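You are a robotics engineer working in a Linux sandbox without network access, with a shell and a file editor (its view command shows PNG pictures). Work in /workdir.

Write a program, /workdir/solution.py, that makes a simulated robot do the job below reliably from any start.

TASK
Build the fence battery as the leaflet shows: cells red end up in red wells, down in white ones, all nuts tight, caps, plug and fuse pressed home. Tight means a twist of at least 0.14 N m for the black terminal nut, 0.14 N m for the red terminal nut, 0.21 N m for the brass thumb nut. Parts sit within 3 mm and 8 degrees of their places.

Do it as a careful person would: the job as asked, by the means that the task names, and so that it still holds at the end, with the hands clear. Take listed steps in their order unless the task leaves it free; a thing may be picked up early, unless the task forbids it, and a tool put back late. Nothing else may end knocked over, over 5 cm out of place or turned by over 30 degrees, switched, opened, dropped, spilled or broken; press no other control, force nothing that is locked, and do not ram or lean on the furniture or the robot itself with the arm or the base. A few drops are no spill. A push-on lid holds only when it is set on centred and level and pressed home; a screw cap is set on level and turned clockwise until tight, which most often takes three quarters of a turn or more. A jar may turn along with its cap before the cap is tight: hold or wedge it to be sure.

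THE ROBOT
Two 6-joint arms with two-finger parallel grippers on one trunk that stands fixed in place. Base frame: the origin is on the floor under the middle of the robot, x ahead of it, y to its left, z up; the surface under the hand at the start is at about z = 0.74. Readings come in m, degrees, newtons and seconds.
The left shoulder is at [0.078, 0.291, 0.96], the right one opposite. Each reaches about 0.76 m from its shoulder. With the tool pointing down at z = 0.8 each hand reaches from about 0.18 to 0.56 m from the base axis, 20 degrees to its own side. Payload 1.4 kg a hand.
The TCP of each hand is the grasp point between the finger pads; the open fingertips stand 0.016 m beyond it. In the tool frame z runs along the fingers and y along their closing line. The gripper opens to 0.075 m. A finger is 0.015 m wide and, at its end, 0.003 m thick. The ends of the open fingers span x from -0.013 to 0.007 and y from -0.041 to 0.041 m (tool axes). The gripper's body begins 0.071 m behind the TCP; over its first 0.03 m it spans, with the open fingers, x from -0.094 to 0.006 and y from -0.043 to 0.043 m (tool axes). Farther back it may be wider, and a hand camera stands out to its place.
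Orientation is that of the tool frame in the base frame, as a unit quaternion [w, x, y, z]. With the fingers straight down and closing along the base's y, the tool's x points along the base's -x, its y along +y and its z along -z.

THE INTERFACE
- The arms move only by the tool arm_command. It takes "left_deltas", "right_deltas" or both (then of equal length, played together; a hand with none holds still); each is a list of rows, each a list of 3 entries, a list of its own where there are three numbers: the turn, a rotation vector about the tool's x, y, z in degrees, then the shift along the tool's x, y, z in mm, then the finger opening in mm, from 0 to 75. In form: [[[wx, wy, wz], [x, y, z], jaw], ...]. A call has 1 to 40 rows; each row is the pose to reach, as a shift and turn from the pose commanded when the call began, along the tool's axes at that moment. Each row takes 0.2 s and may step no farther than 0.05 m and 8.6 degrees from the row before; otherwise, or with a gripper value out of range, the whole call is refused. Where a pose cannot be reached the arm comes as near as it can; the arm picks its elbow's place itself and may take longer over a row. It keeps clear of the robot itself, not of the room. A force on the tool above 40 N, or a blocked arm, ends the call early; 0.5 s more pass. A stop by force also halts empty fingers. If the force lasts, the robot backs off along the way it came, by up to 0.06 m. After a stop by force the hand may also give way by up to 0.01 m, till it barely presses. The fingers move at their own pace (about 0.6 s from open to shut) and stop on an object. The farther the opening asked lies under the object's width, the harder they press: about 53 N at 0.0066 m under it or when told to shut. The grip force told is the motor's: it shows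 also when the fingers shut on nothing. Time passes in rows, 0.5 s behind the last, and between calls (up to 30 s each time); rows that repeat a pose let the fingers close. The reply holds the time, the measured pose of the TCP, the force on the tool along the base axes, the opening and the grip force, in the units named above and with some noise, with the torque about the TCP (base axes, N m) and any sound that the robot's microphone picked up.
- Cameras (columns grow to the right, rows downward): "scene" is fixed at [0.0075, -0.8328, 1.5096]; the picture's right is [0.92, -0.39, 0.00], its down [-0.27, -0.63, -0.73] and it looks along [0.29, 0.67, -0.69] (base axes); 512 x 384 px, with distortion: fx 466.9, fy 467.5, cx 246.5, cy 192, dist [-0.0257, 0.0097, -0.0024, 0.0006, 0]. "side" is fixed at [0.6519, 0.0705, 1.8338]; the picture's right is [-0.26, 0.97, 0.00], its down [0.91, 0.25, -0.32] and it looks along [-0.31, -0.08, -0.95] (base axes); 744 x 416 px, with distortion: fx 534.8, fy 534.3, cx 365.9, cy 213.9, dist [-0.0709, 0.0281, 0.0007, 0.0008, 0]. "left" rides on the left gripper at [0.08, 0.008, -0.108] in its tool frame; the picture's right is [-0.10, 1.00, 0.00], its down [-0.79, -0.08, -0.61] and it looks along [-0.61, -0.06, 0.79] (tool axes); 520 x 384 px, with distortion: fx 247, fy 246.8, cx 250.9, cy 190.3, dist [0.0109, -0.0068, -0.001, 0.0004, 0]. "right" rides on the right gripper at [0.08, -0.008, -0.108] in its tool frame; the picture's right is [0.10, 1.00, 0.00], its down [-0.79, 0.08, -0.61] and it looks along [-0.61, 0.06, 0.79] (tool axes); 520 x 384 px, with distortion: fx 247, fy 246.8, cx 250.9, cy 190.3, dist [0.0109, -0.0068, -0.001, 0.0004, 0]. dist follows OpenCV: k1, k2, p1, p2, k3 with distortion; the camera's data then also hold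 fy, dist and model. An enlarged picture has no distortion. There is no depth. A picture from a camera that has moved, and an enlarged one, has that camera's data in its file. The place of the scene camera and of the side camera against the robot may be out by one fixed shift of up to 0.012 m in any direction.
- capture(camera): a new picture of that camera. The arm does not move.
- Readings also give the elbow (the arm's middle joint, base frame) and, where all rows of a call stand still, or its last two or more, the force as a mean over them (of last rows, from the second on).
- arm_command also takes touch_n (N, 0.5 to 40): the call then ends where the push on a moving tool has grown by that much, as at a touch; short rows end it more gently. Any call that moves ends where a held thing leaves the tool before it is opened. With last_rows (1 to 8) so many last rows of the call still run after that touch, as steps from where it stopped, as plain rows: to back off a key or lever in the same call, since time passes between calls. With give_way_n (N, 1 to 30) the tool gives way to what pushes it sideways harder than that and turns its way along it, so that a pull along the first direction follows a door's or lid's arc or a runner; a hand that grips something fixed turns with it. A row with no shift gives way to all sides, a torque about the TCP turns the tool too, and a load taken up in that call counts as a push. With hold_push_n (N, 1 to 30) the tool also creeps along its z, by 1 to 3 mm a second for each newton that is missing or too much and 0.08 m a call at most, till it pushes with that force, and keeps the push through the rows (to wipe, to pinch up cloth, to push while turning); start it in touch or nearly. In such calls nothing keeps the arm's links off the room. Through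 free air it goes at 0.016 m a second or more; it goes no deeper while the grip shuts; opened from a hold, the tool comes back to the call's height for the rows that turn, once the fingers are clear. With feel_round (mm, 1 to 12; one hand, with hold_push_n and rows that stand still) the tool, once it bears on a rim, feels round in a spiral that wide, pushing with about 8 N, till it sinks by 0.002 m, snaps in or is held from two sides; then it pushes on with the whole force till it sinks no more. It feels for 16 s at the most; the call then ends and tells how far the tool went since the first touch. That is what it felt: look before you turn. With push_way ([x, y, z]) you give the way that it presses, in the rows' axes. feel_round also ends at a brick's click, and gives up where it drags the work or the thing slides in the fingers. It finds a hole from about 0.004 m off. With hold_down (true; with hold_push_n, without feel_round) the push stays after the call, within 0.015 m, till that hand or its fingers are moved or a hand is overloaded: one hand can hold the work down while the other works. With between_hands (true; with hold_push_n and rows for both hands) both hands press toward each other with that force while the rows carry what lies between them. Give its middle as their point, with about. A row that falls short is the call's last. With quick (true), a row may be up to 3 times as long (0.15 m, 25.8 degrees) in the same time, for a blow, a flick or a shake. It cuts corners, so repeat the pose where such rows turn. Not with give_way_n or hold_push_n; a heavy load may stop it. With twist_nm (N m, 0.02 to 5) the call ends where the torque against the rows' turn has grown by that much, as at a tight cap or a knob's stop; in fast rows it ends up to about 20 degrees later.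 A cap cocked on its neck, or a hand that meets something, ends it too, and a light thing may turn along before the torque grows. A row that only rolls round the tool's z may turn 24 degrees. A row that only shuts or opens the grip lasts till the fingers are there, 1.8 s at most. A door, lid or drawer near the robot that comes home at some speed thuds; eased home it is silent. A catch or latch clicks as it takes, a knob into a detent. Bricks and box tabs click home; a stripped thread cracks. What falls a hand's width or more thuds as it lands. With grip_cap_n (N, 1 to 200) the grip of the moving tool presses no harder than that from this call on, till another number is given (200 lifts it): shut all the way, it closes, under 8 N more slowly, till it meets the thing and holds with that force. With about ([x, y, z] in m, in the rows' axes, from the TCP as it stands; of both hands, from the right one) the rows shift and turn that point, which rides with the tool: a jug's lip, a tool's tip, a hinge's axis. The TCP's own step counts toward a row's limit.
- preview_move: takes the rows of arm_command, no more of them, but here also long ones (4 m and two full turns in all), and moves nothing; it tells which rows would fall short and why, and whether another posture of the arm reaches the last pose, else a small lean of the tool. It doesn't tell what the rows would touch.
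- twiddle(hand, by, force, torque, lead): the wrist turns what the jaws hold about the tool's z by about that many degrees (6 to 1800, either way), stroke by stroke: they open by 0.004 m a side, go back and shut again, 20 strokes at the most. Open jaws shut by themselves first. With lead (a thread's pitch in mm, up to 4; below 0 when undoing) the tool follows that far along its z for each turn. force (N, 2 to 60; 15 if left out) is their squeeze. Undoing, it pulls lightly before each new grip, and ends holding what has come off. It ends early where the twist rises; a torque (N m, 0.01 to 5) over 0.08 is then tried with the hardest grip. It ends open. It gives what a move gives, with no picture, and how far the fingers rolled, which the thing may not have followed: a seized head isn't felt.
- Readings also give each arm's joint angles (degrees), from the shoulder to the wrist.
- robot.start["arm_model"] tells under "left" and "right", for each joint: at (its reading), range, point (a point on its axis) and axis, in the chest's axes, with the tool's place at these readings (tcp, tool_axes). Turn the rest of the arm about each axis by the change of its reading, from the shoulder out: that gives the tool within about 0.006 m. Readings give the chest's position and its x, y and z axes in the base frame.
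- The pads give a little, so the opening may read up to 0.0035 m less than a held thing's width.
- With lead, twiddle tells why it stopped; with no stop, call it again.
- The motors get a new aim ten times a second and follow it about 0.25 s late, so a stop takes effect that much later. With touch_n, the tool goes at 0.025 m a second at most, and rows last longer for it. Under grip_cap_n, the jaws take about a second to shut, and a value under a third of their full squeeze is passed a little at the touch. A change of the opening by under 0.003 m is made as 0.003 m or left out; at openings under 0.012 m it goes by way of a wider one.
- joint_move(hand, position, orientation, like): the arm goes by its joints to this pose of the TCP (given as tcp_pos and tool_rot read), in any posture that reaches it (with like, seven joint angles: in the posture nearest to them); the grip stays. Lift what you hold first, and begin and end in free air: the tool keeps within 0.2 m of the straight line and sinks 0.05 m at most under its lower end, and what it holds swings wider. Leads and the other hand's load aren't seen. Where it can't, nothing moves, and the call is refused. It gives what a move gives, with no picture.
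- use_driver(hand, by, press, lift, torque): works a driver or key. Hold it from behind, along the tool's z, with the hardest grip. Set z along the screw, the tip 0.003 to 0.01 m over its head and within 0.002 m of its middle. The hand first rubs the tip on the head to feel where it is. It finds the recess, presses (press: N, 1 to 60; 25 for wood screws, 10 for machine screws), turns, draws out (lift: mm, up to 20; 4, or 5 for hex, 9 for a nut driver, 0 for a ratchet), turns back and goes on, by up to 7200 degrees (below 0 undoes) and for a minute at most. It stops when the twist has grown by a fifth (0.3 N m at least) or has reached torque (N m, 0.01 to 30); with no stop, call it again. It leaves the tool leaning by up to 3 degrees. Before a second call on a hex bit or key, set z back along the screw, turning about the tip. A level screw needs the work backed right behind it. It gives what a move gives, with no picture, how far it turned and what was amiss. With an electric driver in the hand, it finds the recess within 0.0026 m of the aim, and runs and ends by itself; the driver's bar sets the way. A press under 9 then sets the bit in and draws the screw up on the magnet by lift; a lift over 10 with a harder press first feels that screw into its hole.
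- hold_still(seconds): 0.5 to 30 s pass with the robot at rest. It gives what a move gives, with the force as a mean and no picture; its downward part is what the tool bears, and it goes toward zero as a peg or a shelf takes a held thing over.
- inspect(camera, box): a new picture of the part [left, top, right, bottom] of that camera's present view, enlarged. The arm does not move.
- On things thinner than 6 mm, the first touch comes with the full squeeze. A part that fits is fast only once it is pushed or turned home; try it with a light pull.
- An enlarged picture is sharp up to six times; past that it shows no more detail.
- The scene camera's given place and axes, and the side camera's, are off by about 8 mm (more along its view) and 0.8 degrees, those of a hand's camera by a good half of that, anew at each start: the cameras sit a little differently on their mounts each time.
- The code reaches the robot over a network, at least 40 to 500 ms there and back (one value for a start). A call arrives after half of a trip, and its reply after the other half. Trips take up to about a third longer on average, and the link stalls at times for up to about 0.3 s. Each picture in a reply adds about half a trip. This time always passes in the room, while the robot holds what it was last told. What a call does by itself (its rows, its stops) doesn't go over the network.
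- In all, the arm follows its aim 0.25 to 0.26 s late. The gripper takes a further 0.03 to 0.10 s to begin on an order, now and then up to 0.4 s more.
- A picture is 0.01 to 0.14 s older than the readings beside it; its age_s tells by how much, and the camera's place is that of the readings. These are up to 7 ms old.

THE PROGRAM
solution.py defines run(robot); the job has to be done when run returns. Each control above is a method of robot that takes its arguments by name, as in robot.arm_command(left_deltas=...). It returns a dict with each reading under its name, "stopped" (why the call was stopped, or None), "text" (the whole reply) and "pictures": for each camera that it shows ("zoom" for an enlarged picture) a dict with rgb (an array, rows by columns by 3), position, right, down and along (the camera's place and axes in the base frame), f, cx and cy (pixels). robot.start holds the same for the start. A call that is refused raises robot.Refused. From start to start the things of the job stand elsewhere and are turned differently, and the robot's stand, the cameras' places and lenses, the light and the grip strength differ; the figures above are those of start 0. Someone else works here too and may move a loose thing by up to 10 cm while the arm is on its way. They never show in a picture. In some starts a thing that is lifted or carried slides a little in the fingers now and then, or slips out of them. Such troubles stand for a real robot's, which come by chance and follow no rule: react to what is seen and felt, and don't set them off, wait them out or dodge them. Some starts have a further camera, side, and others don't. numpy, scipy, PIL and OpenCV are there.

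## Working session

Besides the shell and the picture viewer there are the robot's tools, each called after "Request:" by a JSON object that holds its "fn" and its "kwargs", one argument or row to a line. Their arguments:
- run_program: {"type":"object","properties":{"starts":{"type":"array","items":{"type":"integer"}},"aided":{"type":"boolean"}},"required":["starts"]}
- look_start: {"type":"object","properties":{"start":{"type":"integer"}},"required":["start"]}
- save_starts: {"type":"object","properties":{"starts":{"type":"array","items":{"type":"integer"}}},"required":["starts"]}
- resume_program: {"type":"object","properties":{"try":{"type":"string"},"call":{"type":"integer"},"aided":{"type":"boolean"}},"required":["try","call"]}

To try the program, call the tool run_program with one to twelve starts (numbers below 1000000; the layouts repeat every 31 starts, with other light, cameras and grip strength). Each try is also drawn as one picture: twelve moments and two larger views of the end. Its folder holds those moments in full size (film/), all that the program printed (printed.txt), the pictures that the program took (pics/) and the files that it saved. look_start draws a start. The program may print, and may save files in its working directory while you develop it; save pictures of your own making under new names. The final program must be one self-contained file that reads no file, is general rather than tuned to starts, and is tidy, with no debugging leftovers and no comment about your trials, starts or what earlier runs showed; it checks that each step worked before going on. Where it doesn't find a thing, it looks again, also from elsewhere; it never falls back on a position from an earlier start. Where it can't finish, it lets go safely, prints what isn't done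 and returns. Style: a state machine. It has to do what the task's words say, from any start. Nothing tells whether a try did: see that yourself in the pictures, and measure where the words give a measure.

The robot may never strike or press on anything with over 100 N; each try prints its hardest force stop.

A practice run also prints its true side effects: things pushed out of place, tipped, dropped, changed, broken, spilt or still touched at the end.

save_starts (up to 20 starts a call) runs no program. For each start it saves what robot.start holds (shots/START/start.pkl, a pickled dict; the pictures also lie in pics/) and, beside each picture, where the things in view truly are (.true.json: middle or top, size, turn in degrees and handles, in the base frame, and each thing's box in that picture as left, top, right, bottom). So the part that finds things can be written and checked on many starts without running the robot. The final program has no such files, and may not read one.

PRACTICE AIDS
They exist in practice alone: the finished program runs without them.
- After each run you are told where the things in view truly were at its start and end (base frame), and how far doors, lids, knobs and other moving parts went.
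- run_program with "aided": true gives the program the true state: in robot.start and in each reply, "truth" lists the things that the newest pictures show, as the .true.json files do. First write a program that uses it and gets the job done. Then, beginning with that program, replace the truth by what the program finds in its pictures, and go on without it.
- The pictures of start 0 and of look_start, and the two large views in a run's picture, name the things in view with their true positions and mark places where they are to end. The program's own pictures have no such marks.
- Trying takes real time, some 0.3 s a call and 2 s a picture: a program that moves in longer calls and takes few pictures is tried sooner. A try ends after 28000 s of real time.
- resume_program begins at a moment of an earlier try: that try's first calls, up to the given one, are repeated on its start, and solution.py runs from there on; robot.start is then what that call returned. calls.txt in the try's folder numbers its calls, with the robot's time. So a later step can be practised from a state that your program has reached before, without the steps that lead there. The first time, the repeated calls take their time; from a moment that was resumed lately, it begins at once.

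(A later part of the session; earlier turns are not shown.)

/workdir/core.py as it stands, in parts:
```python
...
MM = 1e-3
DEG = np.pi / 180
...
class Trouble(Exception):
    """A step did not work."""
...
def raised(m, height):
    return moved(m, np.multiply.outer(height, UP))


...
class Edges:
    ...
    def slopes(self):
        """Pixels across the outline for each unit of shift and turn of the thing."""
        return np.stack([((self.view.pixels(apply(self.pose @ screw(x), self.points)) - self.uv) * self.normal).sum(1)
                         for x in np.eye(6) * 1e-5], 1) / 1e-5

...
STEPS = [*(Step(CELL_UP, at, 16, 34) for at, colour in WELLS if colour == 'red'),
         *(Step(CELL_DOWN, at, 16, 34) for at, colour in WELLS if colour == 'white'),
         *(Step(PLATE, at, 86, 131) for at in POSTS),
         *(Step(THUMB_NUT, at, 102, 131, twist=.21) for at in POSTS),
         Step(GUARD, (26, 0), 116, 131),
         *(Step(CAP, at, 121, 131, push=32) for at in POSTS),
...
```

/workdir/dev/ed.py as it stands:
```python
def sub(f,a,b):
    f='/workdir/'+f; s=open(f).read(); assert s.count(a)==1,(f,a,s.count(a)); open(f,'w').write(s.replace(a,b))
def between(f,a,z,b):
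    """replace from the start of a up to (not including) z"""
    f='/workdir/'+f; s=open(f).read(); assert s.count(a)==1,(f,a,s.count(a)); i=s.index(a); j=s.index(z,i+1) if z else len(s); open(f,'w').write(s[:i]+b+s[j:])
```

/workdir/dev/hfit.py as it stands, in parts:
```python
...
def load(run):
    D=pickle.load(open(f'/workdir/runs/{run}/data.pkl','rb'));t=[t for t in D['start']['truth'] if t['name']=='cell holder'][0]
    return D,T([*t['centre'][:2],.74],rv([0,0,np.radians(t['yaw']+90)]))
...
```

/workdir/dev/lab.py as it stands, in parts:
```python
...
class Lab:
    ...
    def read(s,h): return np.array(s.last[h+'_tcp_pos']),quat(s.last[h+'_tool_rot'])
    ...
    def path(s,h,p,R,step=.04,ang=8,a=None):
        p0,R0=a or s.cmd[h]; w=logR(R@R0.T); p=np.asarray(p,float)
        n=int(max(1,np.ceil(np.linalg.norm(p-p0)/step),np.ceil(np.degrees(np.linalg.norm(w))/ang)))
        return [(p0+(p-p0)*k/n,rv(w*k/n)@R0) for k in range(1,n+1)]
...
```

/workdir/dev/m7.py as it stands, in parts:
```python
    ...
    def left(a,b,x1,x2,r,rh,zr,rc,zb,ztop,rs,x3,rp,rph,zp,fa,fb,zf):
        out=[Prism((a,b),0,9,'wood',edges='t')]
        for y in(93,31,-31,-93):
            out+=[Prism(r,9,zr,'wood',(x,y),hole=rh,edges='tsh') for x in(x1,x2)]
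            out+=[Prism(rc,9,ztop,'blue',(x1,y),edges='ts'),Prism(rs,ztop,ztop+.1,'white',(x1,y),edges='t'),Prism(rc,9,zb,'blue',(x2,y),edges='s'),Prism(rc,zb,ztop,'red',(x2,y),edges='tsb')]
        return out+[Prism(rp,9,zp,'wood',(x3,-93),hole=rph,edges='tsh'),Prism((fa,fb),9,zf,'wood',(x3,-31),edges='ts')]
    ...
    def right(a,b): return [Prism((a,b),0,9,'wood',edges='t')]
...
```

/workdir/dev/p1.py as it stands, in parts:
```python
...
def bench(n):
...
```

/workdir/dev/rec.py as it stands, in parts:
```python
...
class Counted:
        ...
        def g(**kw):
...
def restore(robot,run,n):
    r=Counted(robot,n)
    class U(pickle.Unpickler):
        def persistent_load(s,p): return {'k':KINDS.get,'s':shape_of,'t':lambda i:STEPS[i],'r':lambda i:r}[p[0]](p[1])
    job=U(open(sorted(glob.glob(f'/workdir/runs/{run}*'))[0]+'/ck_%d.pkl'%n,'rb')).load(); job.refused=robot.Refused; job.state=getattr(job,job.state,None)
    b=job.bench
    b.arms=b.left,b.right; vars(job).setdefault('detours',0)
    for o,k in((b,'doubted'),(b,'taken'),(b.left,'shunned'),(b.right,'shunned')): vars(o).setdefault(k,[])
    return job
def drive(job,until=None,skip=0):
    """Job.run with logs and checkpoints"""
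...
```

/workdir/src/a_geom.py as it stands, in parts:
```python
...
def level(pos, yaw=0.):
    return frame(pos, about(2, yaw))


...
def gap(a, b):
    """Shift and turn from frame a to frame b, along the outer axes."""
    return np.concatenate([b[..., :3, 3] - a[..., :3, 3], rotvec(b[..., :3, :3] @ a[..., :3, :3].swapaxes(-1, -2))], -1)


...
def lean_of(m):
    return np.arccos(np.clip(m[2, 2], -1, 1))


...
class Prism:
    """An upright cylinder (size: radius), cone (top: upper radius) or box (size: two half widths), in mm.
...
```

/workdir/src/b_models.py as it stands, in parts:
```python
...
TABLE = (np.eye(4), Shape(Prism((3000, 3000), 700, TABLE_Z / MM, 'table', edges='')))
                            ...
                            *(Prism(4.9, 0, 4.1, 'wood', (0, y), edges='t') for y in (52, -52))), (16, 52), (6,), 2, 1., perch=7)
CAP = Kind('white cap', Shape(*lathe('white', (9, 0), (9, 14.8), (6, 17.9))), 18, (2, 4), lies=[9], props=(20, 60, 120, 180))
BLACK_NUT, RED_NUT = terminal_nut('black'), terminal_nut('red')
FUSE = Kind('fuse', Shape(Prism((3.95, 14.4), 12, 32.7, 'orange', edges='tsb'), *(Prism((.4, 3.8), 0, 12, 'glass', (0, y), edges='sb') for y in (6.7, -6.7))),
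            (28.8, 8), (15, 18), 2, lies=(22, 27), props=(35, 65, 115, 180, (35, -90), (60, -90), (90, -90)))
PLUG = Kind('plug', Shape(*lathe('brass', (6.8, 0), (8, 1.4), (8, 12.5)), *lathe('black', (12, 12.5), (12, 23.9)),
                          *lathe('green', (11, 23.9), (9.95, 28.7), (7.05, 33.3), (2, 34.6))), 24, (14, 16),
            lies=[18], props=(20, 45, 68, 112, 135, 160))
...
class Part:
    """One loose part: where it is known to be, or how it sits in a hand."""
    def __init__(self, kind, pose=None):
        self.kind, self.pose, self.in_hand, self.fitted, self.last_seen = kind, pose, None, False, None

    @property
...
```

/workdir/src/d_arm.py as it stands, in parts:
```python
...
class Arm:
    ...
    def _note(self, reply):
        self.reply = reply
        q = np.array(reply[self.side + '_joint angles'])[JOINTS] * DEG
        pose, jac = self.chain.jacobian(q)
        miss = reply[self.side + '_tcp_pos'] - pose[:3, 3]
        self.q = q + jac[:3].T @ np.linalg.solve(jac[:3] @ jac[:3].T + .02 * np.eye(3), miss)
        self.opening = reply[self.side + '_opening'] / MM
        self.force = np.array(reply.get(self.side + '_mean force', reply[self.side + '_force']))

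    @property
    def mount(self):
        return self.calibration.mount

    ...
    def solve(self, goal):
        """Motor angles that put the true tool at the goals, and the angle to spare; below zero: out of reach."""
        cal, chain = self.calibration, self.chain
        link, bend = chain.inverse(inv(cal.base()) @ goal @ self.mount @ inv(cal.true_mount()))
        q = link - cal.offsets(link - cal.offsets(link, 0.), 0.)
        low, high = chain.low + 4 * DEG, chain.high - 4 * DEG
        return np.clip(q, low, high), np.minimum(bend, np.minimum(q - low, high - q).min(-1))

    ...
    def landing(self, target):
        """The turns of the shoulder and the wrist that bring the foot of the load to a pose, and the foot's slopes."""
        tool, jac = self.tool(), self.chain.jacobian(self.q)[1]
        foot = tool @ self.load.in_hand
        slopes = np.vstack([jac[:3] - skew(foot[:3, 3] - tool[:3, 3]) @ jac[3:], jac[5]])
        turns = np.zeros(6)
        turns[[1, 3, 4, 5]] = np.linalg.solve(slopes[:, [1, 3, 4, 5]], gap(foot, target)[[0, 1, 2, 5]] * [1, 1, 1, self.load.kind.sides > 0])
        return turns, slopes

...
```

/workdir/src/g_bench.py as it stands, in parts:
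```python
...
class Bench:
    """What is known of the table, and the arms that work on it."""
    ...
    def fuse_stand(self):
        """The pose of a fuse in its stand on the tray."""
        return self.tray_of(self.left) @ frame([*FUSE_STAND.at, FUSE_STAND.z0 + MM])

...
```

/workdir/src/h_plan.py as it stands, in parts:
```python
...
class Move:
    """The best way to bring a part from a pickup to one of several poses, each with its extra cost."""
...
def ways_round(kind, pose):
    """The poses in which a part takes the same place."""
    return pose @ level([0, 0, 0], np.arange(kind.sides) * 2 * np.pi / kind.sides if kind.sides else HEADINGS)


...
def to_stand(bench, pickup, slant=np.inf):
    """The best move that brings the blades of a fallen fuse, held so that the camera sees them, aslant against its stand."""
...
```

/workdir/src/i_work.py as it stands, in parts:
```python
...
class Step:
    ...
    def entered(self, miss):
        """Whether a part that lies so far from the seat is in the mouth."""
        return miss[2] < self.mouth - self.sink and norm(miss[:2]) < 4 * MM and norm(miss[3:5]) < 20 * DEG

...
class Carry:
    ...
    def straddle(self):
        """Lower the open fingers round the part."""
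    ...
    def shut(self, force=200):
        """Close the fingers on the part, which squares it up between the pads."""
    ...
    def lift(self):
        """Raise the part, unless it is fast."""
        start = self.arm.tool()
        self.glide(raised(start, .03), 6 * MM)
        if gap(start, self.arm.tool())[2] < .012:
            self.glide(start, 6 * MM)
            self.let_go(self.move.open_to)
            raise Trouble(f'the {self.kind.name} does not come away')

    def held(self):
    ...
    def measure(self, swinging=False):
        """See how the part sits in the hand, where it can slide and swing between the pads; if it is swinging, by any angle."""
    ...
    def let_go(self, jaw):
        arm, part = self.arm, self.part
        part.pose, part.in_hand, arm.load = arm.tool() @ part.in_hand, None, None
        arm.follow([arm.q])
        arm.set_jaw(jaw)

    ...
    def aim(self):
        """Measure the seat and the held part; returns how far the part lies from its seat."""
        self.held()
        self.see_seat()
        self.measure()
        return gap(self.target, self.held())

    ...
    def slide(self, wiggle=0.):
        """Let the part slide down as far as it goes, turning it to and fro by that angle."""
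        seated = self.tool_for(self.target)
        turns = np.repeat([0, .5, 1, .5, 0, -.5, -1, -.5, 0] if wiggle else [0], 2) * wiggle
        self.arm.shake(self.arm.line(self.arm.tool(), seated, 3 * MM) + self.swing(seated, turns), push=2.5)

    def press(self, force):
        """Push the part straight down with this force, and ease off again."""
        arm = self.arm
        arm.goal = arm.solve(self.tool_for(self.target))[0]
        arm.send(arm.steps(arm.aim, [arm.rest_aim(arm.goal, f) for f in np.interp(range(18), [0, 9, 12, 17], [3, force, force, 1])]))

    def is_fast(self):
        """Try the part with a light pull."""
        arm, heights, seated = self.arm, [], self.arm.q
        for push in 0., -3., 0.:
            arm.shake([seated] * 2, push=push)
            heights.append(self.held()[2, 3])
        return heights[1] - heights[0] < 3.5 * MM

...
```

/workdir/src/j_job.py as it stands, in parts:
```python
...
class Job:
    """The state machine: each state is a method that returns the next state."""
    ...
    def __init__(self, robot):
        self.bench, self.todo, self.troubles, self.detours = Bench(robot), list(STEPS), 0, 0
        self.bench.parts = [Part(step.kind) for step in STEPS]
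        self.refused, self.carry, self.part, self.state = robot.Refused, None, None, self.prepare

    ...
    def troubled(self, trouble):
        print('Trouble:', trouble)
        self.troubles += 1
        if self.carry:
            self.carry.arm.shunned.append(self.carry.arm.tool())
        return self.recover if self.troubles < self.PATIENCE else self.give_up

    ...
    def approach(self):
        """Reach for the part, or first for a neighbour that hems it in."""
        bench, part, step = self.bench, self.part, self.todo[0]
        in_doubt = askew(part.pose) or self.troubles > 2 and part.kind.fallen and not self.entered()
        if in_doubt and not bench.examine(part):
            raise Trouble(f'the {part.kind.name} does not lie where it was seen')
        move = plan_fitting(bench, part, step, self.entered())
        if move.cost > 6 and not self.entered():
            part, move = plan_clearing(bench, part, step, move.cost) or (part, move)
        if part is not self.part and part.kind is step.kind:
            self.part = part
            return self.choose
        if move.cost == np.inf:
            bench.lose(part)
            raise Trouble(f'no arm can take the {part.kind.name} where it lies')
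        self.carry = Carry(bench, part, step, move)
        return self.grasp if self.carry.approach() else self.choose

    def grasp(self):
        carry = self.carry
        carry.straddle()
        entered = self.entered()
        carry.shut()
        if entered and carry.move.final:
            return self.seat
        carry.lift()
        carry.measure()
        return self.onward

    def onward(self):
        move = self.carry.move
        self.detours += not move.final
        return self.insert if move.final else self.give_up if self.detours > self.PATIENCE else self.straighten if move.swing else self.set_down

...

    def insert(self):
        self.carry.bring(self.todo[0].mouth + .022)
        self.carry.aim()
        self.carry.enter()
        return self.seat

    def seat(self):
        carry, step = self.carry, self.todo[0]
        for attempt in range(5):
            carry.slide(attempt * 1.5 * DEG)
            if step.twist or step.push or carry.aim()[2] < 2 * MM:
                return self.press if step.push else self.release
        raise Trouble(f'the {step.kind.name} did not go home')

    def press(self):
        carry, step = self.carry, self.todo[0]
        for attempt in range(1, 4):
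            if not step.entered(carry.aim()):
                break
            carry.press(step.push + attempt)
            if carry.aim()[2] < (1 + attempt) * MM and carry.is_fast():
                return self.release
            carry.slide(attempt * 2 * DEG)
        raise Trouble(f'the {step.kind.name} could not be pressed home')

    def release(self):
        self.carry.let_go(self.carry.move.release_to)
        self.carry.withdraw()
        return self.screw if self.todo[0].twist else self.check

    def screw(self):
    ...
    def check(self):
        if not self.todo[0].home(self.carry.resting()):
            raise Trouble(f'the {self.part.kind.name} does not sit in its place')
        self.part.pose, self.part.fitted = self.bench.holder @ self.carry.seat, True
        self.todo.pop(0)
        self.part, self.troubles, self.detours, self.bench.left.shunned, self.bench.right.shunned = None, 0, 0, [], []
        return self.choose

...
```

```bash
cd /workdir/dev; python3 - <<'E'
from ed import *
sub('src/b_models.py',"(6, 17.9))), 18, (2, 4), lies","(6, 17.9))), 18, (3.5, 5), lies")
sub('src/b_models.py',"(28.8, 8), (15, 18), 2,","(28.8, 8), (17, 19), 2,")
sub('src/b_models.py',"(2, 34.6))), 24, (14, 16),","(2, 34.6))), 24, (16, 17.5),")
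sub('src/b_models.py','''        self.kind, self.pose, self.in_hand, self.fitted, self.last_seen = kind, pose, None, False, None
''','''        self.kind, self.pose, self.in_hand, self.last_seen = kind, pose, None, None
        self.snapped = self.fitted = False
''')
sub('src/d_arm.py','''reply[self.side + '_force']))

''','''reply[self.side + '_force']))
        if self.load and 'snap' in str(reply.get('heard')):
            self.load.snapped = True

''')
sub('src/i_work.py','''    def is_fast(self):''','''    def grip_higher(self):
        """Take the part again a little higher up, so that the fingertips cannot bear on its seat."""
        self.let_go(self.move.release_to)
        self.move.grip = raised(self.move.grip, 2 * MM)
        self.straddle()
        self.shut()
        self.measure()

    def is_fast(self):''')
between('src/j_job.py','''    def press(self):''','''    def release(self):''','''    def press(self):
        """Press until the part has snapped home and holds against a pull."""
        carry, step = self.carry, self.todo[0]
        for attempt in range(1, 4):
            if not step.entered(carry.aim()):
                break
            carry.press(step.push + attempt)
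            down = carry.aim()[2] < (1 + attempt) * MM
            if down and self.part.snapped and carry.is_fast():
                return self.release
            if down and attempt < 3:
                carry.grip_higher()
            carry.slide(attempt * 2 * DEG)
        raise Trouble(f'the {step.kind.name} could not be pressed home')

''')
sub('src/j_job.py','''    def insert(self):
''','''    def insert(self):
        self.part.snapped = False
''')
sub('src/i_work.py','''            self.let_go(self.move.open_to)
            raise Trouble(f'the {self.kind.name} does not come away')''','''            self.let_go(self.move.open_to)
            self.part.snapped = True
            raise Trouble(f'the {self.kind.name} does not come away')''')
E
cd ..; python3 build.py; grep -h "heard" runs/04[2-9]_start*/log.txt runs/052*/log.txt runs/038*/log.txt | grep -o "('heard', '[^']*')" | sort | uniq -c
cat > solution.py <<'E'
import sys; sys.path[:0]=['/workdir/dev']
from rec import *
Part.snapped=False
def run(robot):
    drive(restore(robot,'052_start77',1129),skip=4)
E
```

```text
     75 ('heard', 'snap')
     16 ('heard', 'thud')
```

Request:
{"fn": "resume_program", "kwargs": {
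  "try": "052_start77",
  "call": 1129
}}

```text
start 77: the program ran to its end; ended at 2554 s after 29 calls; force stops 0; side effects: none; picture: runs/054_start77/film.png
truly, at the start (base frame, m): cell holder middle [0.491, -0.192, 0.806], turned -91.0 degrees; lithium cell middle [0.582, 0.021, 0.784], turned -96.0 degrees; lithium cell middle [0.517, 0.028, 0.784], turned 84.0 degrees; lithium cell middle [0.588, 0.083, 0.784], turned -96.0 degrees; lithium cell middle [0.523, 0.089, 0.784], turned 84.0 degrees; lithium cell middle [0.594, 0.145, 0.784], turned -96.0 degrees; lithium cell middle [0.529, 0.151, 0.784], turned 84.0 degrees; lithium cell middle [0.6, 0.206, 0.784], turned -96.0 degrees; lithium cell middle [0.535, 0.213, 0.784], turned 84.0 degrees; copper link plate middle [0.483, -0.434, 0.757], turned -91.0 degrees; copper link plate middle [0.48, -0.554, 0.757], turned -91.0 degrees; clear terminal guard middle [0.587, -0.556, 0.768], turned -99.0 degrees; black terminal nut middle [0.451, 0.221, 0.759], turned -96.0 degrees; red terminal nut middle [0.445, 0.16, 0.759], turned -96.0 degrees; brass thumb nut middle [0.403, -0.396, 0.756], turned -91.0 degrees; white stud cap middle [0.384, -0.548, 0.758], turned 40.0 degrees
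truly, at the end (base frame, m): cell holder middle [0.491, -0.192, 0.806], turned -91.0 degrees; lithium cell middle [0.543, -0.117, 0.791], turned -86.0 degrees; lithium cell middle [0.541, -0.165, 0.791], turned -5.0 degrees; lithium cell middle [0.54, -0.221, 0.791], turned -96.0 degrees; lithium cell middle [0.539, -0.268, 0.791], turned -7.0 degrees; lithium cell middle [0.494, -0.116, 0.791], turned -126.0 degrees; lithium cell middle [0.494, -0.164, 0.791], turned 84.0 degrees; lithium cell middle [0.492, -0.22, 0.791], turned 145.0 degrees; lithium cell middle [0.492, -0.267, 0.791], turned 44.0 degrees; copper link plate middle [0.518, -0.141, 0.834], turned -1.0 degrees; copper link plate middle [0.516, -0.245, 0.834], turned -1.0 degrees; clear terminal guard middle [0.517, -0.191, 0.868], turned -92.0 degrees; black terminal nut middle [0.431, -0.093, 0.807], turned -106.0 degrees; red terminal nut middle [0.427, -0.289, 0.807], turned -145.0 degrees; brass thumb nut middle [0.518, -0.14, 0.849], turned -45.0 degrees; white stud cap middle [0.518, -0.14, 0.87], turned 134.0 degrees
```

```bash
cd /workdir; grep -v holder runs/054_start77/log.txt | cut -c1-150
```

```text
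== press plug call 1129 t 0 cpu 0
  inhand 1 0.53 0.53 n84 [ 0.3  0.1 -0.3 -0.   0.3  0. ] y 0.1 open 22.4 slant 22
  AIM [ 0.7  0.4  1.5  0.3  0.2 -0. ] F [1.7 0.6 2.6]
  PRESS [(array([-0.9, -0.2,  3.8]), True)]
  inhand 3 0.58 0.55 n91 [ 0.4 -0.  -0.6 -0.1 -0.9  0. ] y 0.1 open 22.4 slant 21
  AIM [-0.2 -0.   0.7  0.3 -0.8 -0. ] F [-0.9 -0.2  3.8]
  glide [-0.3 -0.4 -0.6 -0.   0.1 -0.1] F [ 0.7 -0.4 -0.2]
  sight 4 0.48 (fit 0.48) [ 1.  -0.3  1.5 -0.3  0.9 -0. ]
  shut 22.4 50N [-0.   0.3  0.  -0.  -0.   0.1]
  inhand 5 0.51 0.47 n99 [ 0.3  0.1  0.1  0.1  1.5 -0. ] y 0.1 open 22.4 slant 22
  inhand 7 0.54 0.55 n93 [ 0.1  0.   0.2 -0.   0.7  0. ] y 0.1 open 22.4 slant 22
  AIM [0.3 0.2 1.3 0.1 0.4 0.1] F [-0.3  0.   1.9]
    ! 1147 2533.7 None [('heard', 'snap')]
  PRESS [(array([-1. ,  0.3,  2.9]), True)]
  inhand 9 0.60 0.60 n99 [ 0.5 -0.1 -0.7  0.  -0.  -0. ] y 0.0 open 22.4 slant 22
  AIM [0.  0.3 0.2 0.1 0.1 0.1] F [-1.   0.3  2.9]
  PULL True [(array([ 0.6, -0.3,  0.7]), array([-0.3, -0.9,  0. ])), (array([ 1. , -0.3,  1.3]), array([-0.7,  0.8, -3.1])), (array([ 0.7, -0.1,  0.7]
== release plug call 1152 t 2544 cpu 2
  glide [-0.5 -0.4 -1.  -0.1  0.2 -0.1] F [ 0.9 -0.6  0.7]
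== check plug call 1155 t 2550 cpu 2
  sight 11 0.46 (fit 0.48) [ 0.1  0.1  0.6 -0.2 -0.   0. ]
  RESTING [0.1 0.1 0.4 0.  0.1 0.3]
== choose  call 1157 t 2550 cpu 3
== finish  call 1157 t 2550 cpu 3
```

```bash
cd /workdir; sed -n 1,34p src/a_geom.py; sed -n 1,48p src/b_models.py; sed -n '1,/^class Arm/p' src/d_arm.py
```

```text
from contextlib import suppress
from copy import copy
from itertools import product

import cv2
import numpy as np
from numpy.linalg import inv, norm
from scipy.spatial import ConvexHull
from scipy.spatial.transform import Rotation

MM = 1e-3
DEG = np.pi / 180
UP = np.array([0., 0., 1.])
CROSS = np.array([np.cross(np.eye(3), axis).ravel() for axis in np.eye(3)])
DOWNWARD = np.diag([-1., 1., -1.])
TABLE_Z = 0.740
TRAY_Z = 0.749


class Trouble(Exception):
    """A step did not work."""


# ---------------------------------------------------------------- rigid motions

def skew(v):
    v = np.asarray(v, float)
    return (v @ CROSS).reshape(v.shape + (3,))


def turn(v):
    """Rotation matrices of rotation vectors."""
    k = skew(v)
    angle = np.sqrt((k * k).sum((-1, -2), keepdims=True) / 2) + 1e-12

# ---------------------------------------------------------------- the things (mm)

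WELLS = [((x, y), colour) for x in (50, 2) for y, colour in ((76, 'red'), (28, 'white'), (-28, 'red'), (-76, 'white'))]
POSTS = [(26, 52), (26, -52)]
TERMINALS = dict(black=(-62, 98.2), red=(-62, -98.2))
SOCKET, FUSE_SLOT = (-62, -34.1), (-62, 34.1)
LEDGES = TABLE_Z + np.array([13, 21, 34, 48, 88, 120]) * MM

HOLDER = Shape(
    Prism((85, 135), 0, 5, 'steel', edges='t'), Prism((52, 105), 5, 13.2, 'black', (26, 0), edges='t'),
    Prism((21.9, 124.5), 5, 48.2, 'yellow', (-62, 0)), Prism(12.5, 48, 62.2, 'steel', SOCKET, hole=8.1, edges='th'),
    Prism((5.9, 15.4), 48.8, 63, 'black', FUSE_SLOT, edges='tsb'),
    *(Prism(20.9, 13.2, 34, colour, at, hole=16.1, edges='tsbh') for at, colour in WELLS),
    *(Prism((5.9, 5.9), 13.2, 91, 'black', at) for at in POSTS), *(Prism(4, 91, 130.3, 'steel', at) for at in POSTS),
    *(solid for colour, at in TERMINALS.items() for solid in (
        Prism(15.9, 48, 51.1, colour, at, edges='t'), Prism(9, 51, 54, 'brass', at, edges='t'),
        Prism(2.9, 54, 67.5, 'brass', at, edges=''))))
TABLE = (np.eye(4), Shape(Prism((3000, 3000), 700, TABLE_Z / MM, 'table', edges='')))
SHELF_EDGE = np.array([.135, 0, .86])
STAND = Shape(Prism((105, 400), 700, 925, 'black', (20, 0), edges=''))
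BOARD = [[(x + z * .42, y, z) for x in (0, 3) for y in (212, -212) for z in (low, low + 50)] for low in range(0, 300, 50)]
LEAFLET = Shape(Hull(BOARD[0], 'white', [(BOARD[0][0], BOARD[0][2]), BOARD[0][:2], BOARD[0][2:4]]),
                *(Hull(slab, 'white') for slab in BOARD[1:]), Prism((100, 212), 0, 300, 'white', (226, 0), edges=''))
WOOD = (np.eye(4), Shape(Prism((3000, 3000), 700, TRAY_Z / MM, 'wood', edges='')))


def tray(half_width, *fittings):
    return Shape(Prism((166, half_width), 0, 9, 'wood', edges='tb'), *fittings)


ROW = (93, 31, -31, -93)
FUSE_STAND = Prism((6, 16), 9, 22.3, 'wood', (-30, -31), edges='')
SLIT = Shape(Prism((2.1, 11.9), 10, 10.5, 'black', edges='t'))
LEFT_TRAY = tray(136.5, *(Prism(21.3, 9, 22.5, 'wood', (x, y), hole=17.5, edges='tsh') for x in (55.5, 120.2) for y in ROW),
                 Prism(12.9, 9, 22.3, 'wood', (-30, -93), hole=8.7, edges='tsh'), FUSE_STAND,
                 *(Prism(2.2, 9, 14, 'wood', (-30, y), edges='') for y in ROW[:2]))
RIGHT_TRAY = tray(135, *(Prism((41, 3.5), 9, 17, 'wood', (115, y), edges='') for y in (75, -75)),
                  *(Prism(4, 9, 18, 'wood', (19.5, y), edges='') for y in (60, -60)),
                  *(Prism(3, 9, 15, 'wood', (-62, y), edges='') for y in ROW))


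class Kind:
    """A kind of part, standing as it is fitted, with its foot at the origin.

    widths: its width between the fingers, for a round grip one number, else one for each quarter turn of the hand.
    holds: the heights above its foot to which the fingertips may come down, the best first.
    sides: how many ways round it fits; 0 for any.

# ---------------------------------------------------------------- one arm

JOINTS = [0, 1, 3, 4, 5, 6]
DEAD_BAND = np.array([.15, 1.15, .9, .7, .8, .68]) * DEG
SHAKE_NEAR, SHAKE_FAR = np.array([[.6, 3.5, -4., 2.3, .9, 1.15], [.6, 4.3, -5.3, 2.9, .9, 1.15]]) * DEG
SHAKE_ROWS = np.array([2, 1, 1, 1, 2, 2])
STIFFNESS = np.array([80., 80, 80, 10, 10, 10])
WRIST = np.array([0, 0, 0, 1, 1, 1])
FINGERTIP = np.array([0, 0, .016])
CAMERA_SIZE = np.array([520, 384])


class Chain:
    """The kinematics of an arm as its motors tell them."""

    SQUARE = np.array([0, 0, 90, 90, 90, 0]) * DEG
    LEAST_BEND = 16 * DEG
    HAND = np.array([[-44, 0, -82, 74], [68, 0, -129, 31], [-5, 33, -4, 21], [-5, -33, -4, 21], [-53, 0, -159, 81]]) * MM
    BODY = np.array([[0, 0, -77, 158, 424, 20, 0], [38, 300, -19, 0, 0, 76, 85], [-20, 0, 200, 0, 0, 300, 50]]) * MM

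    def __init__(self, start, side):
        model, chest = start['arm_model'][side], np.array(start['chest position'])
        self.zero = np.array(model['at'])[JOINTS] * DEG
        self.low, self.high = (np.array(model['range'])[JOINTS] * DEG).T
        self.points, self.axes = np.array(model['point'])[JOINTS] + chest, unit(np.array(model['axis'])[JOINTS])
        self.tool = frame(model['tcp'] + chest, Rotation.from_matrix(np.transpose(model['tool_axes'])).as_matrix())
        tool, points, axes = self.forward(self.SQUARE)
        wrist = np.r_[points[5, :2], points[4, 2]]
        self.wrist_in_tool, self.wrist_length = apply(inv(tool), wrist), norm(wrist - points[3])
        self.shoulder, self.upper, self.fore = points[1] - points[0], norm(points[2] - points[1]), points[3] - points[2]
        self.signs = np.sign(axes[np.arange(6), [2, 1, 1, 1, 0, 2]])

    def forward(self, q):
        """The tool's pose, and the joints' points and axes."""
        turns = turn(self.axes * (q - self.zero)[..., None])
        rot, pos, points, axes = np.eye(3), np.zeros(q.shape[:-1] + (3,)), [], []
        for i in range(6):
            points.append(rot @ self.points[i] + pos)
            rot = rot @ turns[..., i, :, :]
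            axes.append(rot @ self.axes[i])
            pos = points[i] - rot @ self.points[i]
        return frame(pos, rot) @ self.tool, np.stack(points, -2), np.stack(axes, -2)

    def jacobian(self, q):
        pose, points, axes = self.forward(q)
        return pose, np.vstack([np.cross(axes, pose[:3, 3] - points).T, axes.T])

    def clearance(self, q):
        """How far the hand (balls) keeps from the robot's shelf, shoulders and neck (rounded boxes)."""
        balls = apply(self.forward(q)[0], self.HAND[:, :3]) - self.points[0] * UP
        balls[..., 1] = np.abs(balls[..., 1])
        beyond = np.abs(balls[..., None, :] - self.BODY[:, :3]) - self.BODY[:, 3:6]
        return (norm(beyond.clip(0), axis=-1) - self.BODY[:, 6] - self.HAND[:, 3:]).min((-1, -2))

    def inverse(self, goal):
        """Joint angles for tool poses, and how much more the elbow is bent than it has to be."""
        wrist = goal[..., :3, 3] + goal[..., :3, :3] @ self.wrist_in_tool - self.points[0]
        heading = np.arctan2(wrist[..., 1], wrist[..., 0])
        rot = about(2, -heading) @ goal[..., :3, :3] @ DOWNWARD
        pitch, side = np.arctan2(-rot[..., 0, 2], rot[..., 2, 2]), -np.arcsin(np.clip(rot[..., 1, 2], -1, 1))
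        roll = np.arctan2(rot[..., 1, 0], rot[..., 1, 1])
        ahead = norm(wrist[..., :2], axis=-1) - self.wrist_length * np.sin(pitch) - self.shoulder[0]
        above = wrist[..., 2] + self.wrist_length * np.cos(pitch) - self.shoulder[2]
        fore = norm(self.fore)
        cosine = (ahead ** 2 + above ** 2 - self.upper ** 2 - fore ** 2) / (2 * self.upper * fore)
        bend = np.arccos(np.clip(cosine, -1, np.cos(self.LEAST_BEND)))
        lean = np.arctan2(ahead, above) - np.arctan2(fore * np.sin(bend), self.upper + fore * np.cos(bend))
        elbow = bend - np.arctan2(self.fore[0], self.fore[2])
        angles = np.stack([heading, lean, elbow, -pitch - lean - elbow, side, roll], -1)
        return self.SQUARE + self.signs * angles, np.arccos(np.clip(cosine, -1, 1)) - self.LEAST_BEND


class Calibration:
    """Where the hand's camera truly is at given motor angles, learnt from views of a known thing.

    The unknowns: the arm's base, the camera's mount, and for each joint an offset, its play and a ripple."""

    SPREAD = np.r_[30 * MM, 30 * MM, 10 * MM, .8 * DEG, .8 * DEG, 4 * DEG, [1.2 * MM] * 3, [.3 * DEG] * 3,
                   np.array([1, 1, 1, 3, 3, 3]) * DEG, [.04 * DEG] * 6, [.15 * DEG] * 12]
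    USUAL = np.r_[np.zeros(18), np.array([.17, .06, .01, .02, .095, .07]) * DEG, np.zeros(12)]
    NOISE = np.r_[[.4 * MM] * 3, [.07 * DEG] * 3]

    def __init__(self, chain, mount):
        self.chain, self.mount = chain, mount
        self.x, self.seen = self.USUAL.copy(), []

    def offsets(self, q, way):
        fixed, play, sine, cosine = self.x[12:].reshape(4, 6)
        return fixed - play * way + sine * np.sin(2 * q) + cosine * np.cos(2 * q)

    def base(self):
        foot = frame(self.chain.points[0])
        return foot @ screw(self.x[:6]) @ inv(foot)

    def true_mount(self):
        return self.mount @ screw(self.x[6:12])

    def camera(self, q, way):
        return self.base() @ self.chain.forward(q + self.offsets(q, way))[0] @ self.true_mount()

    def _slopes(self, q, way):
        base = self.base()
        tool, points, axes = self.chain.forward(q + self.offsets(q, way))
        pose, points, axes = base @ tool @ self.true_mount(), apply(base, points), axes @ base[:3, :3].T
        joints = np.vstack([np.cross(axes, pose[:3, 3] - points).T, axes.T])
        foot = np.eye(6)
        foot[:3, 3:] = -skew(pose[:3, 3] - points[0])
        terms = [joints * factor for factor in (1, -way, np.sin(2 * q), np.cos(2 * q))]
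        return pose, np.hstack([foot, np.kron(np.eye(2), pose[:3, :3]), *terms])

    def learn(self, q, way, pose, covariance):
        self.seen = self.seen[:14] + self.seen[14:][-45:]
        self.seen.append((q, way, pose, inv(covariance + np.diag(self.NOISE ** 2))))
        for _ in range(3 if len(self.seen) < 6 else 1):
            normal, pull = np.diag(self.SPREAD ** -2.), (self.USUAL - self.x) / self.SPREAD ** 2
            for q, way, pose, weight in self.seen:
                guess, slopes = self._slopes(q, way)
                miss = gap(guess, pose)
                trust = 1 / (1 + miss @ weight @ miss / 40) if len(self.seen) > 5 else 1
                normal += trust * slopes.T @ weight @ slopes
                pull += trust * slopes.T @ weight @ miss
            self.x = self.x + np.linalg.solve(normal, pull)


class Arm:
```

```bash
cd /workdir; cat build.py; head -12 core.py | cut -c1-170; cd dev; python3 - <<'E'
from ed import *
sub('src/d_arm.py','''        self.seen = self.seen[:14] + self.seen[14:][-45:]
''','')
E
cd ..; python3 build.py; python3 - <<'E'
import ast,re,collections
s=open('/workdir/core.py').read(); t=ast.parse(s)
names=collections.Counter(re.findall(r'[A-Za-z_]\w*',s))
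defs=[n.name for n in ast.walk(t) if isinstance(n,(ast.FunctionDef,ast.ClassDef))]+[n.id for n in ast.walk(t) if isinstance(n,ast.Name) and isinstance(n.ctx,ast.Store)]+[n.attr for n in ast.walk(t) if isinstance(n,ast.Attribute) and isinstance(n.ctx,ast.Store)]+[a.arg for n in ast.walk(t) if isinstance(n,ast.arguments) for a in n.args]
print('once',sorted({d for d in defs if names[d]==1}))
for f in ast.walk(t):
    if isinstance(f,ast.FunctionDef):
        st={n.id for n in ast.walk(f) if isinstance(n,ast.Name) and isinstance(n.ctx,ast.Store)}|{a.arg for a in f.args.args}
        ld={n.id for n in ast.walk(f) if isinstance(n,ast.Name) and isinstance(n.ctx,ast.Load)}
        if st-ld-{'_','self'}: print(f.name,st-ld-{'_','self'})
print(max(map(len,s.split('\n'))), sum(len(l)>140 for l in s.split('\n')))
E
```

```text
import glob
open('/workdir/core.py','w').write(''.join(open(f).read() for f in sorted(glob.glob('/workdir/src/*.py'))).rstrip()+'\n')
from contextlib import suppress
from copy import copy
from itertools import product

import cv2
import numpy as np
from numpy.linalg import inv, norm
from scipy.spatial import ConvexHull
from scipy.spatial.transform import Rotation

MM = 1e-3
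DEG = np.pi / 180
once ['__len__']
outline {'eye'}
158 10
```

```bash
cd /workdir; awk 'length>140{print FILENAME":"FNR": "$0}' src/*.py; grep -n "def outline" -A2 src/a_geom.py
```

```text
src/b_models.py:97: PLATE = Kind('link plate', Shape(Hull(np.vstack(SHEET), 'copper', SHEET_EDGES), Prism(13.05, 2, 16, 'black', hole=(6.25, 6.25), edges='tsbh')),
src/b_models.py:105: FUSE = Kind('fuse', Shape(Prism((3.95, 14.4), 12, 32.7, 'orange', edges='tsb'), *(Prism((.4, 3.8), 0, 12, 'glass', (0, y), edges='sb') for y in (6.7, -6.7))),
src/d_arm.py:300:         turns[[1, 3, 4, 5]] = np.linalg.solve(slopes[:, [1, 3, 4, 5]], gap(foot, target)[[0, 1, 2, 5]] * [1, 1, 1, self.load.kind.sides > 0])
src/g_bench.py:15:         return [TABLE] + fixed + self.leaflet + self.trays + [(p.pose, p.kind.shape) for p in self.parts if p not in but and p.pose is not None]
src/g_bench.py:90:         grid = np.meshgrid(np.arange(-90, 91, 30) * DEG, np.arange(0, 51, 10) * DEG, np.array([10, 18, 26]) * DEG, far * np.array([1, 1.2, 1.45, 1.8]))
src/h_plan.py:21:         waist, tilt, side, roll = (g.reshape(-1, len(rolls)) for g in np.meshgrid(kind.waists, np.arange(-40, 46, 5) * DEG, [1, -1], rolls, indexing='ij'))
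src/h_plan.py:32:     return grips, widths + 0 * tilt, 70 * np.abs(hold - kind.holds[0]) + .9 * np.abs(tilt - 10 * DEG) ** 1.5 + 6 * np.maximum(0, tilt - 25 * DEG)
src/h_plan.py:175:         moves = (moves + [Move(pickup, ways_round(FUSE, bench.fuse_stand()), .035)]) * int(slant < 33 * DEG) + [to_stand(bench, pickup, slant)]
src/j_job.py:30:         return self.todo[0].entered(gap(self.bench.holder @ self.todo[0].seat, level(self.part.pose[:3, 3]))) and lean_of(self.part.pose) < 20 * DEG
src/j_job.py:108:         return self.insert if move.final else self.give_up if self.detours > self.PATIENCE else self.straighten if move.swing else self.set_down
180:    def outline(self, eye, step):
181-        parts = []
182-        for key, size, z in (('t', self.top, self.z1), ('b', self.size, self.z0), ('h', self.hole, self.z1)):
--
215:    def outline(self, eye, step):
216-        return [segment(a, b, step) for a, b in self.lines]
217-
```

```bash
cd /workdir/dev; python3 - <<'E'
from ed import *
sub('src/a_geom.py','''from contextlib import suppress
''','''"""Builds the fence battery in the order of the leaflet.

The hand cameras find the holder, the trays and the parts by fitting their outlines, and the holder also serves to calibrate
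the arms. Each part is then picked, measured in the hand, felt into its seat, screwed tight or pressed home, and checked.
A part that has been moved or has slipped is sought again, and one that lies on its side is stood up first.
The state machine is the class Job at the end."""

from contextlib import suppress
''')
sub('src/b_models.py','''SHEET_EDGES), Prism(13.05''','''SHEET_EDGES),
                                 Prism(13.05''')
sub('src/b_models.py',"""'orange', edges='tsb'), *(Prism((.4""","""'orange', edges='tsb'),
                          *(Prism((.4""")
sub('src/d_arm.py','''        turns = np.zeros(6)
        turns[[1, 3, 4, 5]] = np.linalg.solve(slopes[:, [1, 3, 4, 5]], gap(foot, target)[[0, 1, 2, 5]] * [1, 1, 1, self.load.kind.sides > 0])
''','''        turns, way = np.zeros(6), gap(foot, target)[[0, 1, 2, 5]] * [1, 1, 1, self.load.kind.sides > 0]
        turns[[1, 3, 4, 5]] = np.linalg.solve(slopes[:, [1, 3, 4, 5]], way)
''')
sub('src/g_bench.py','''        return [TABLE] + fixed + self.leaflet + self.trays + [(p.pose, p.kind.shape) for p in self.parts if p not in but and p.pose is not None]
''','''        parts = [(p.pose, p.kind.shape) for p in self.parts if p not in but and p.pose is not None]
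        return [TABLE] + fixed + self.leaflet + self.trays + parts
''')
sub('src/g_bench.py','''        grid = np.meshgrid(np.arange(-90, 91, 30) * DEG, np.arange(0, 51, 10) * DEG, np.array([10, 18, 26]) * DEG, far * np.array([1, 1.2, 1.45, 1.8]))
        turned, tilt, off, distance = (g.ravel() for g in grid)
        tilt = tilt - 10 * DEG
''','''        grid = np.meshgrid(np.arange(-90, 91, 30) * DEG, np.arange(-10, 41, 10) * DEG, np.array([10, 18, 26]) * DEG,
                           far * np.array([1, 1.2, 1.45, 1.8]))
        turned, tilt, off, distance = (g.ravel() for g in grid)
''')
sub('src/h_plan.py','''        waist, tilt, side, roll = (g.reshape(-1, len(rolls)) for g in np.meshgrid(kind.waists, np.arange(-40, 46, 5) * DEG, [1, -1], rolls, indexing='ij'))
''','''        grid = np.meshgrid(kind.waists, np.arange(-40, 46, 5) * DEG, [1, -1], rolls, indexing='ij')
        waist, tilt, side, roll = (g.reshape(-1, len(rolls)) for g in grid)
''')
sub('src/h_plan.py','''    return grips, widths + 0 * tilt, 70 * np.abs(hold - kind.holds[0]) + .9 * np.abs(tilt - 10 * DEG) ** 1.5 + 6 * np.maximum(0, tilt - 25 * DEG)
''','''    awkward = .9 * np.abs(tilt - 10 * DEG) ** 1.5 + 6 * np.maximum(0, tilt - 25 * DEG)
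    return grips, widths + 0 * tilt, 70 * np.abs(hold - kind.holds[0]) + awkward
''')
sub('src/h_plan.py','''        moves = (moves + [Move(pickup, ways_round(FUSE, bench.fuse_stand()), .035)]) * int(slant < 33 * DEG) + [to_stand(bench, pickup, slant)]
''','''        moves = moves + [Move(pickup, ways_round(FUSE, bench.fuse_stand()), .035)] if slant < 33 * DEG else []
        moves.append(to_stand(bench, pickup, slant))
''')
sub('src/j_job.py','''        return self.todo[0].entered(gap(self.bench.holder @ self.todo[0].seat, level(self.part.pose[:3, 3]))) and lean_of(self.part.pose) < 20 * DEG
''','''        step, pose = self.todo[0], self.part.pose
        return step.entered(gap(self.bench.holder @ step.seat, level(pose[:3, 3]))) and lean_of(pose) < 20 * DEG
''')
sub('src/j_job.py','''        return self.insert if move.final else self.give_up if self.detours > self.PATIENCE else self.straighten if move.swing else self.set_down
''','''        if move.final:
            return self.insert
        self.detours += 1
        if self.detours > self.PATIENCE:
            return self.give_up
        return self.straighten if move.swing else self.set_down
''')
sub('src/j_job.py','''        self.detours += not move.final
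''','')
sub('src/j_job.py','''        self.bench, self.todo, self.troubles, self.detours = Bench(robot), list(STEPS), 0, 0
''','''        self.bench, self.todo = Bench(robot), list(STEPS)
        self.troubles = self.detours = self.looks = 0
''')
sub('src/j_job.py','''        if part is not self.part and part.kind is step.kind:
''','''        self.looks += 1
        if part is not self.part and part.kind is step.kind and self.looks < 3:
''')
sub('src/j_job.py','''        return self.grasp if self.carry.approach() else self.choose
''','''        if self.carry.approach():
            return self.grasp
        if self.looks > 4:
            raise Trouble(f'the {part.kind.name} does not show clearly')
        return self.choose
''')
sub('src/j_job.py','''        carry = self.carry
        carry.straddle()
''','''        carry, self.looks = self.carry, 0
        carry.straddle()
''')
sub('src/j_job.py','''        self.troubles += 1
''','''        self.troubles, self.looks = self.troubles + 1, 0
''')
sub('src/j_job.py','''        self.part, self.troubles, self.detours, self.bench.left.shunned, self.bench.right.shunned = None, 0, 0, [], []
''','''        self.part, self.troubles, self.detours = None, 0, 0
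        self.bench.left.shunned, self.bench.right.shunned = [], []
''')
sub('dev/rec.py',"vars(job).setdefault('detours',0)","vars(job).setdefault('detours',0); vars(job).setdefault('looks',0); [vars(p).setdefault('snapped',False) for p in b.parts]")
E
cd ..; python3 build.py; python3 -c "import core"; sed -n '/def approach/,/def set_down/p' src/j_job.py; cp -r src bak/055; cat > solution.py <<'E'
import sys; sys.path[:0]=['/workdir/dev']
from rec import *
def run(robot): drive(Job(Counted(robot)),skip=5)
E
find runs/049* runs/052* -name 'ck_*.pkl' -size +1M -delete; df -h . | tail -1
```

```text
    def approach(self):
        """Reach for the part, or first for a neighbour that hems it in."""
        bench, part, step = self.bench, self.part, self.todo[0]
        in_doubt = askew(part.pose) or self.troubles > 2 and part.kind.fallen and not self.entered()
        if in_doubt and not bench.examine(part):
            raise Trouble(f'the {part.kind.name} does not lie where it was seen')
        move = plan_fitting(bench, part, step, self.entered())
        if move.cost > 6 and not self.entered():
            part, move = plan_clearing(bench, part, step, move.cost) or (part, move)
        self.looks += 1
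        if part is not self.part and part.kind is step.kind and self.looks < 3:
            self.part = part
            return self.choose
        if move.cost == np.inf:
            bench.lose(part)
            raise Trouble(f'no arm can take the {part.kind.name} where it lies')
        self.carry = Carry(bench, part, step, move)
        if self.carry.approach():
            return self.grasp
        if self.looks > 4:
            raise Trouble(f'the {part.kind.name} does not show clearly')
        return self.choose

    def grasp(self):
        carry, self.looks = self.carry, 0
        carry.straddle()
        entered = self.entered()
        carry.shut()
        if entered and carry.move.final:
            return self.seat
        carry.lift()
        carry.measure()
        return self.onward

    def onward(self):
        move = self.carry.move
        if move.final:
            return self.insert
        self.detours += 1
        if self.detours > self.PATIENCE:
            return self.give_up
        return self.straighten if move.swing else self.set_down

    def set_down(self):
/dev/vda        252G  7.0G   75G   9% /
```

```bash
cd /workdir; cat solution.py; python3 build.py; cmp core.py bak/055/core.py; wc -l core.py; df -h . | tail -1
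```

```text
import sys; sys.path[:0]=['/workdir/dev']
from rec import *
def run(robot): drive(Job(Counted(robot)),skip=5)
2333 core.py
/dev/vda        252G  7.0G   75G   9% /cmp: bak/055/core.py: No such file or directory
```

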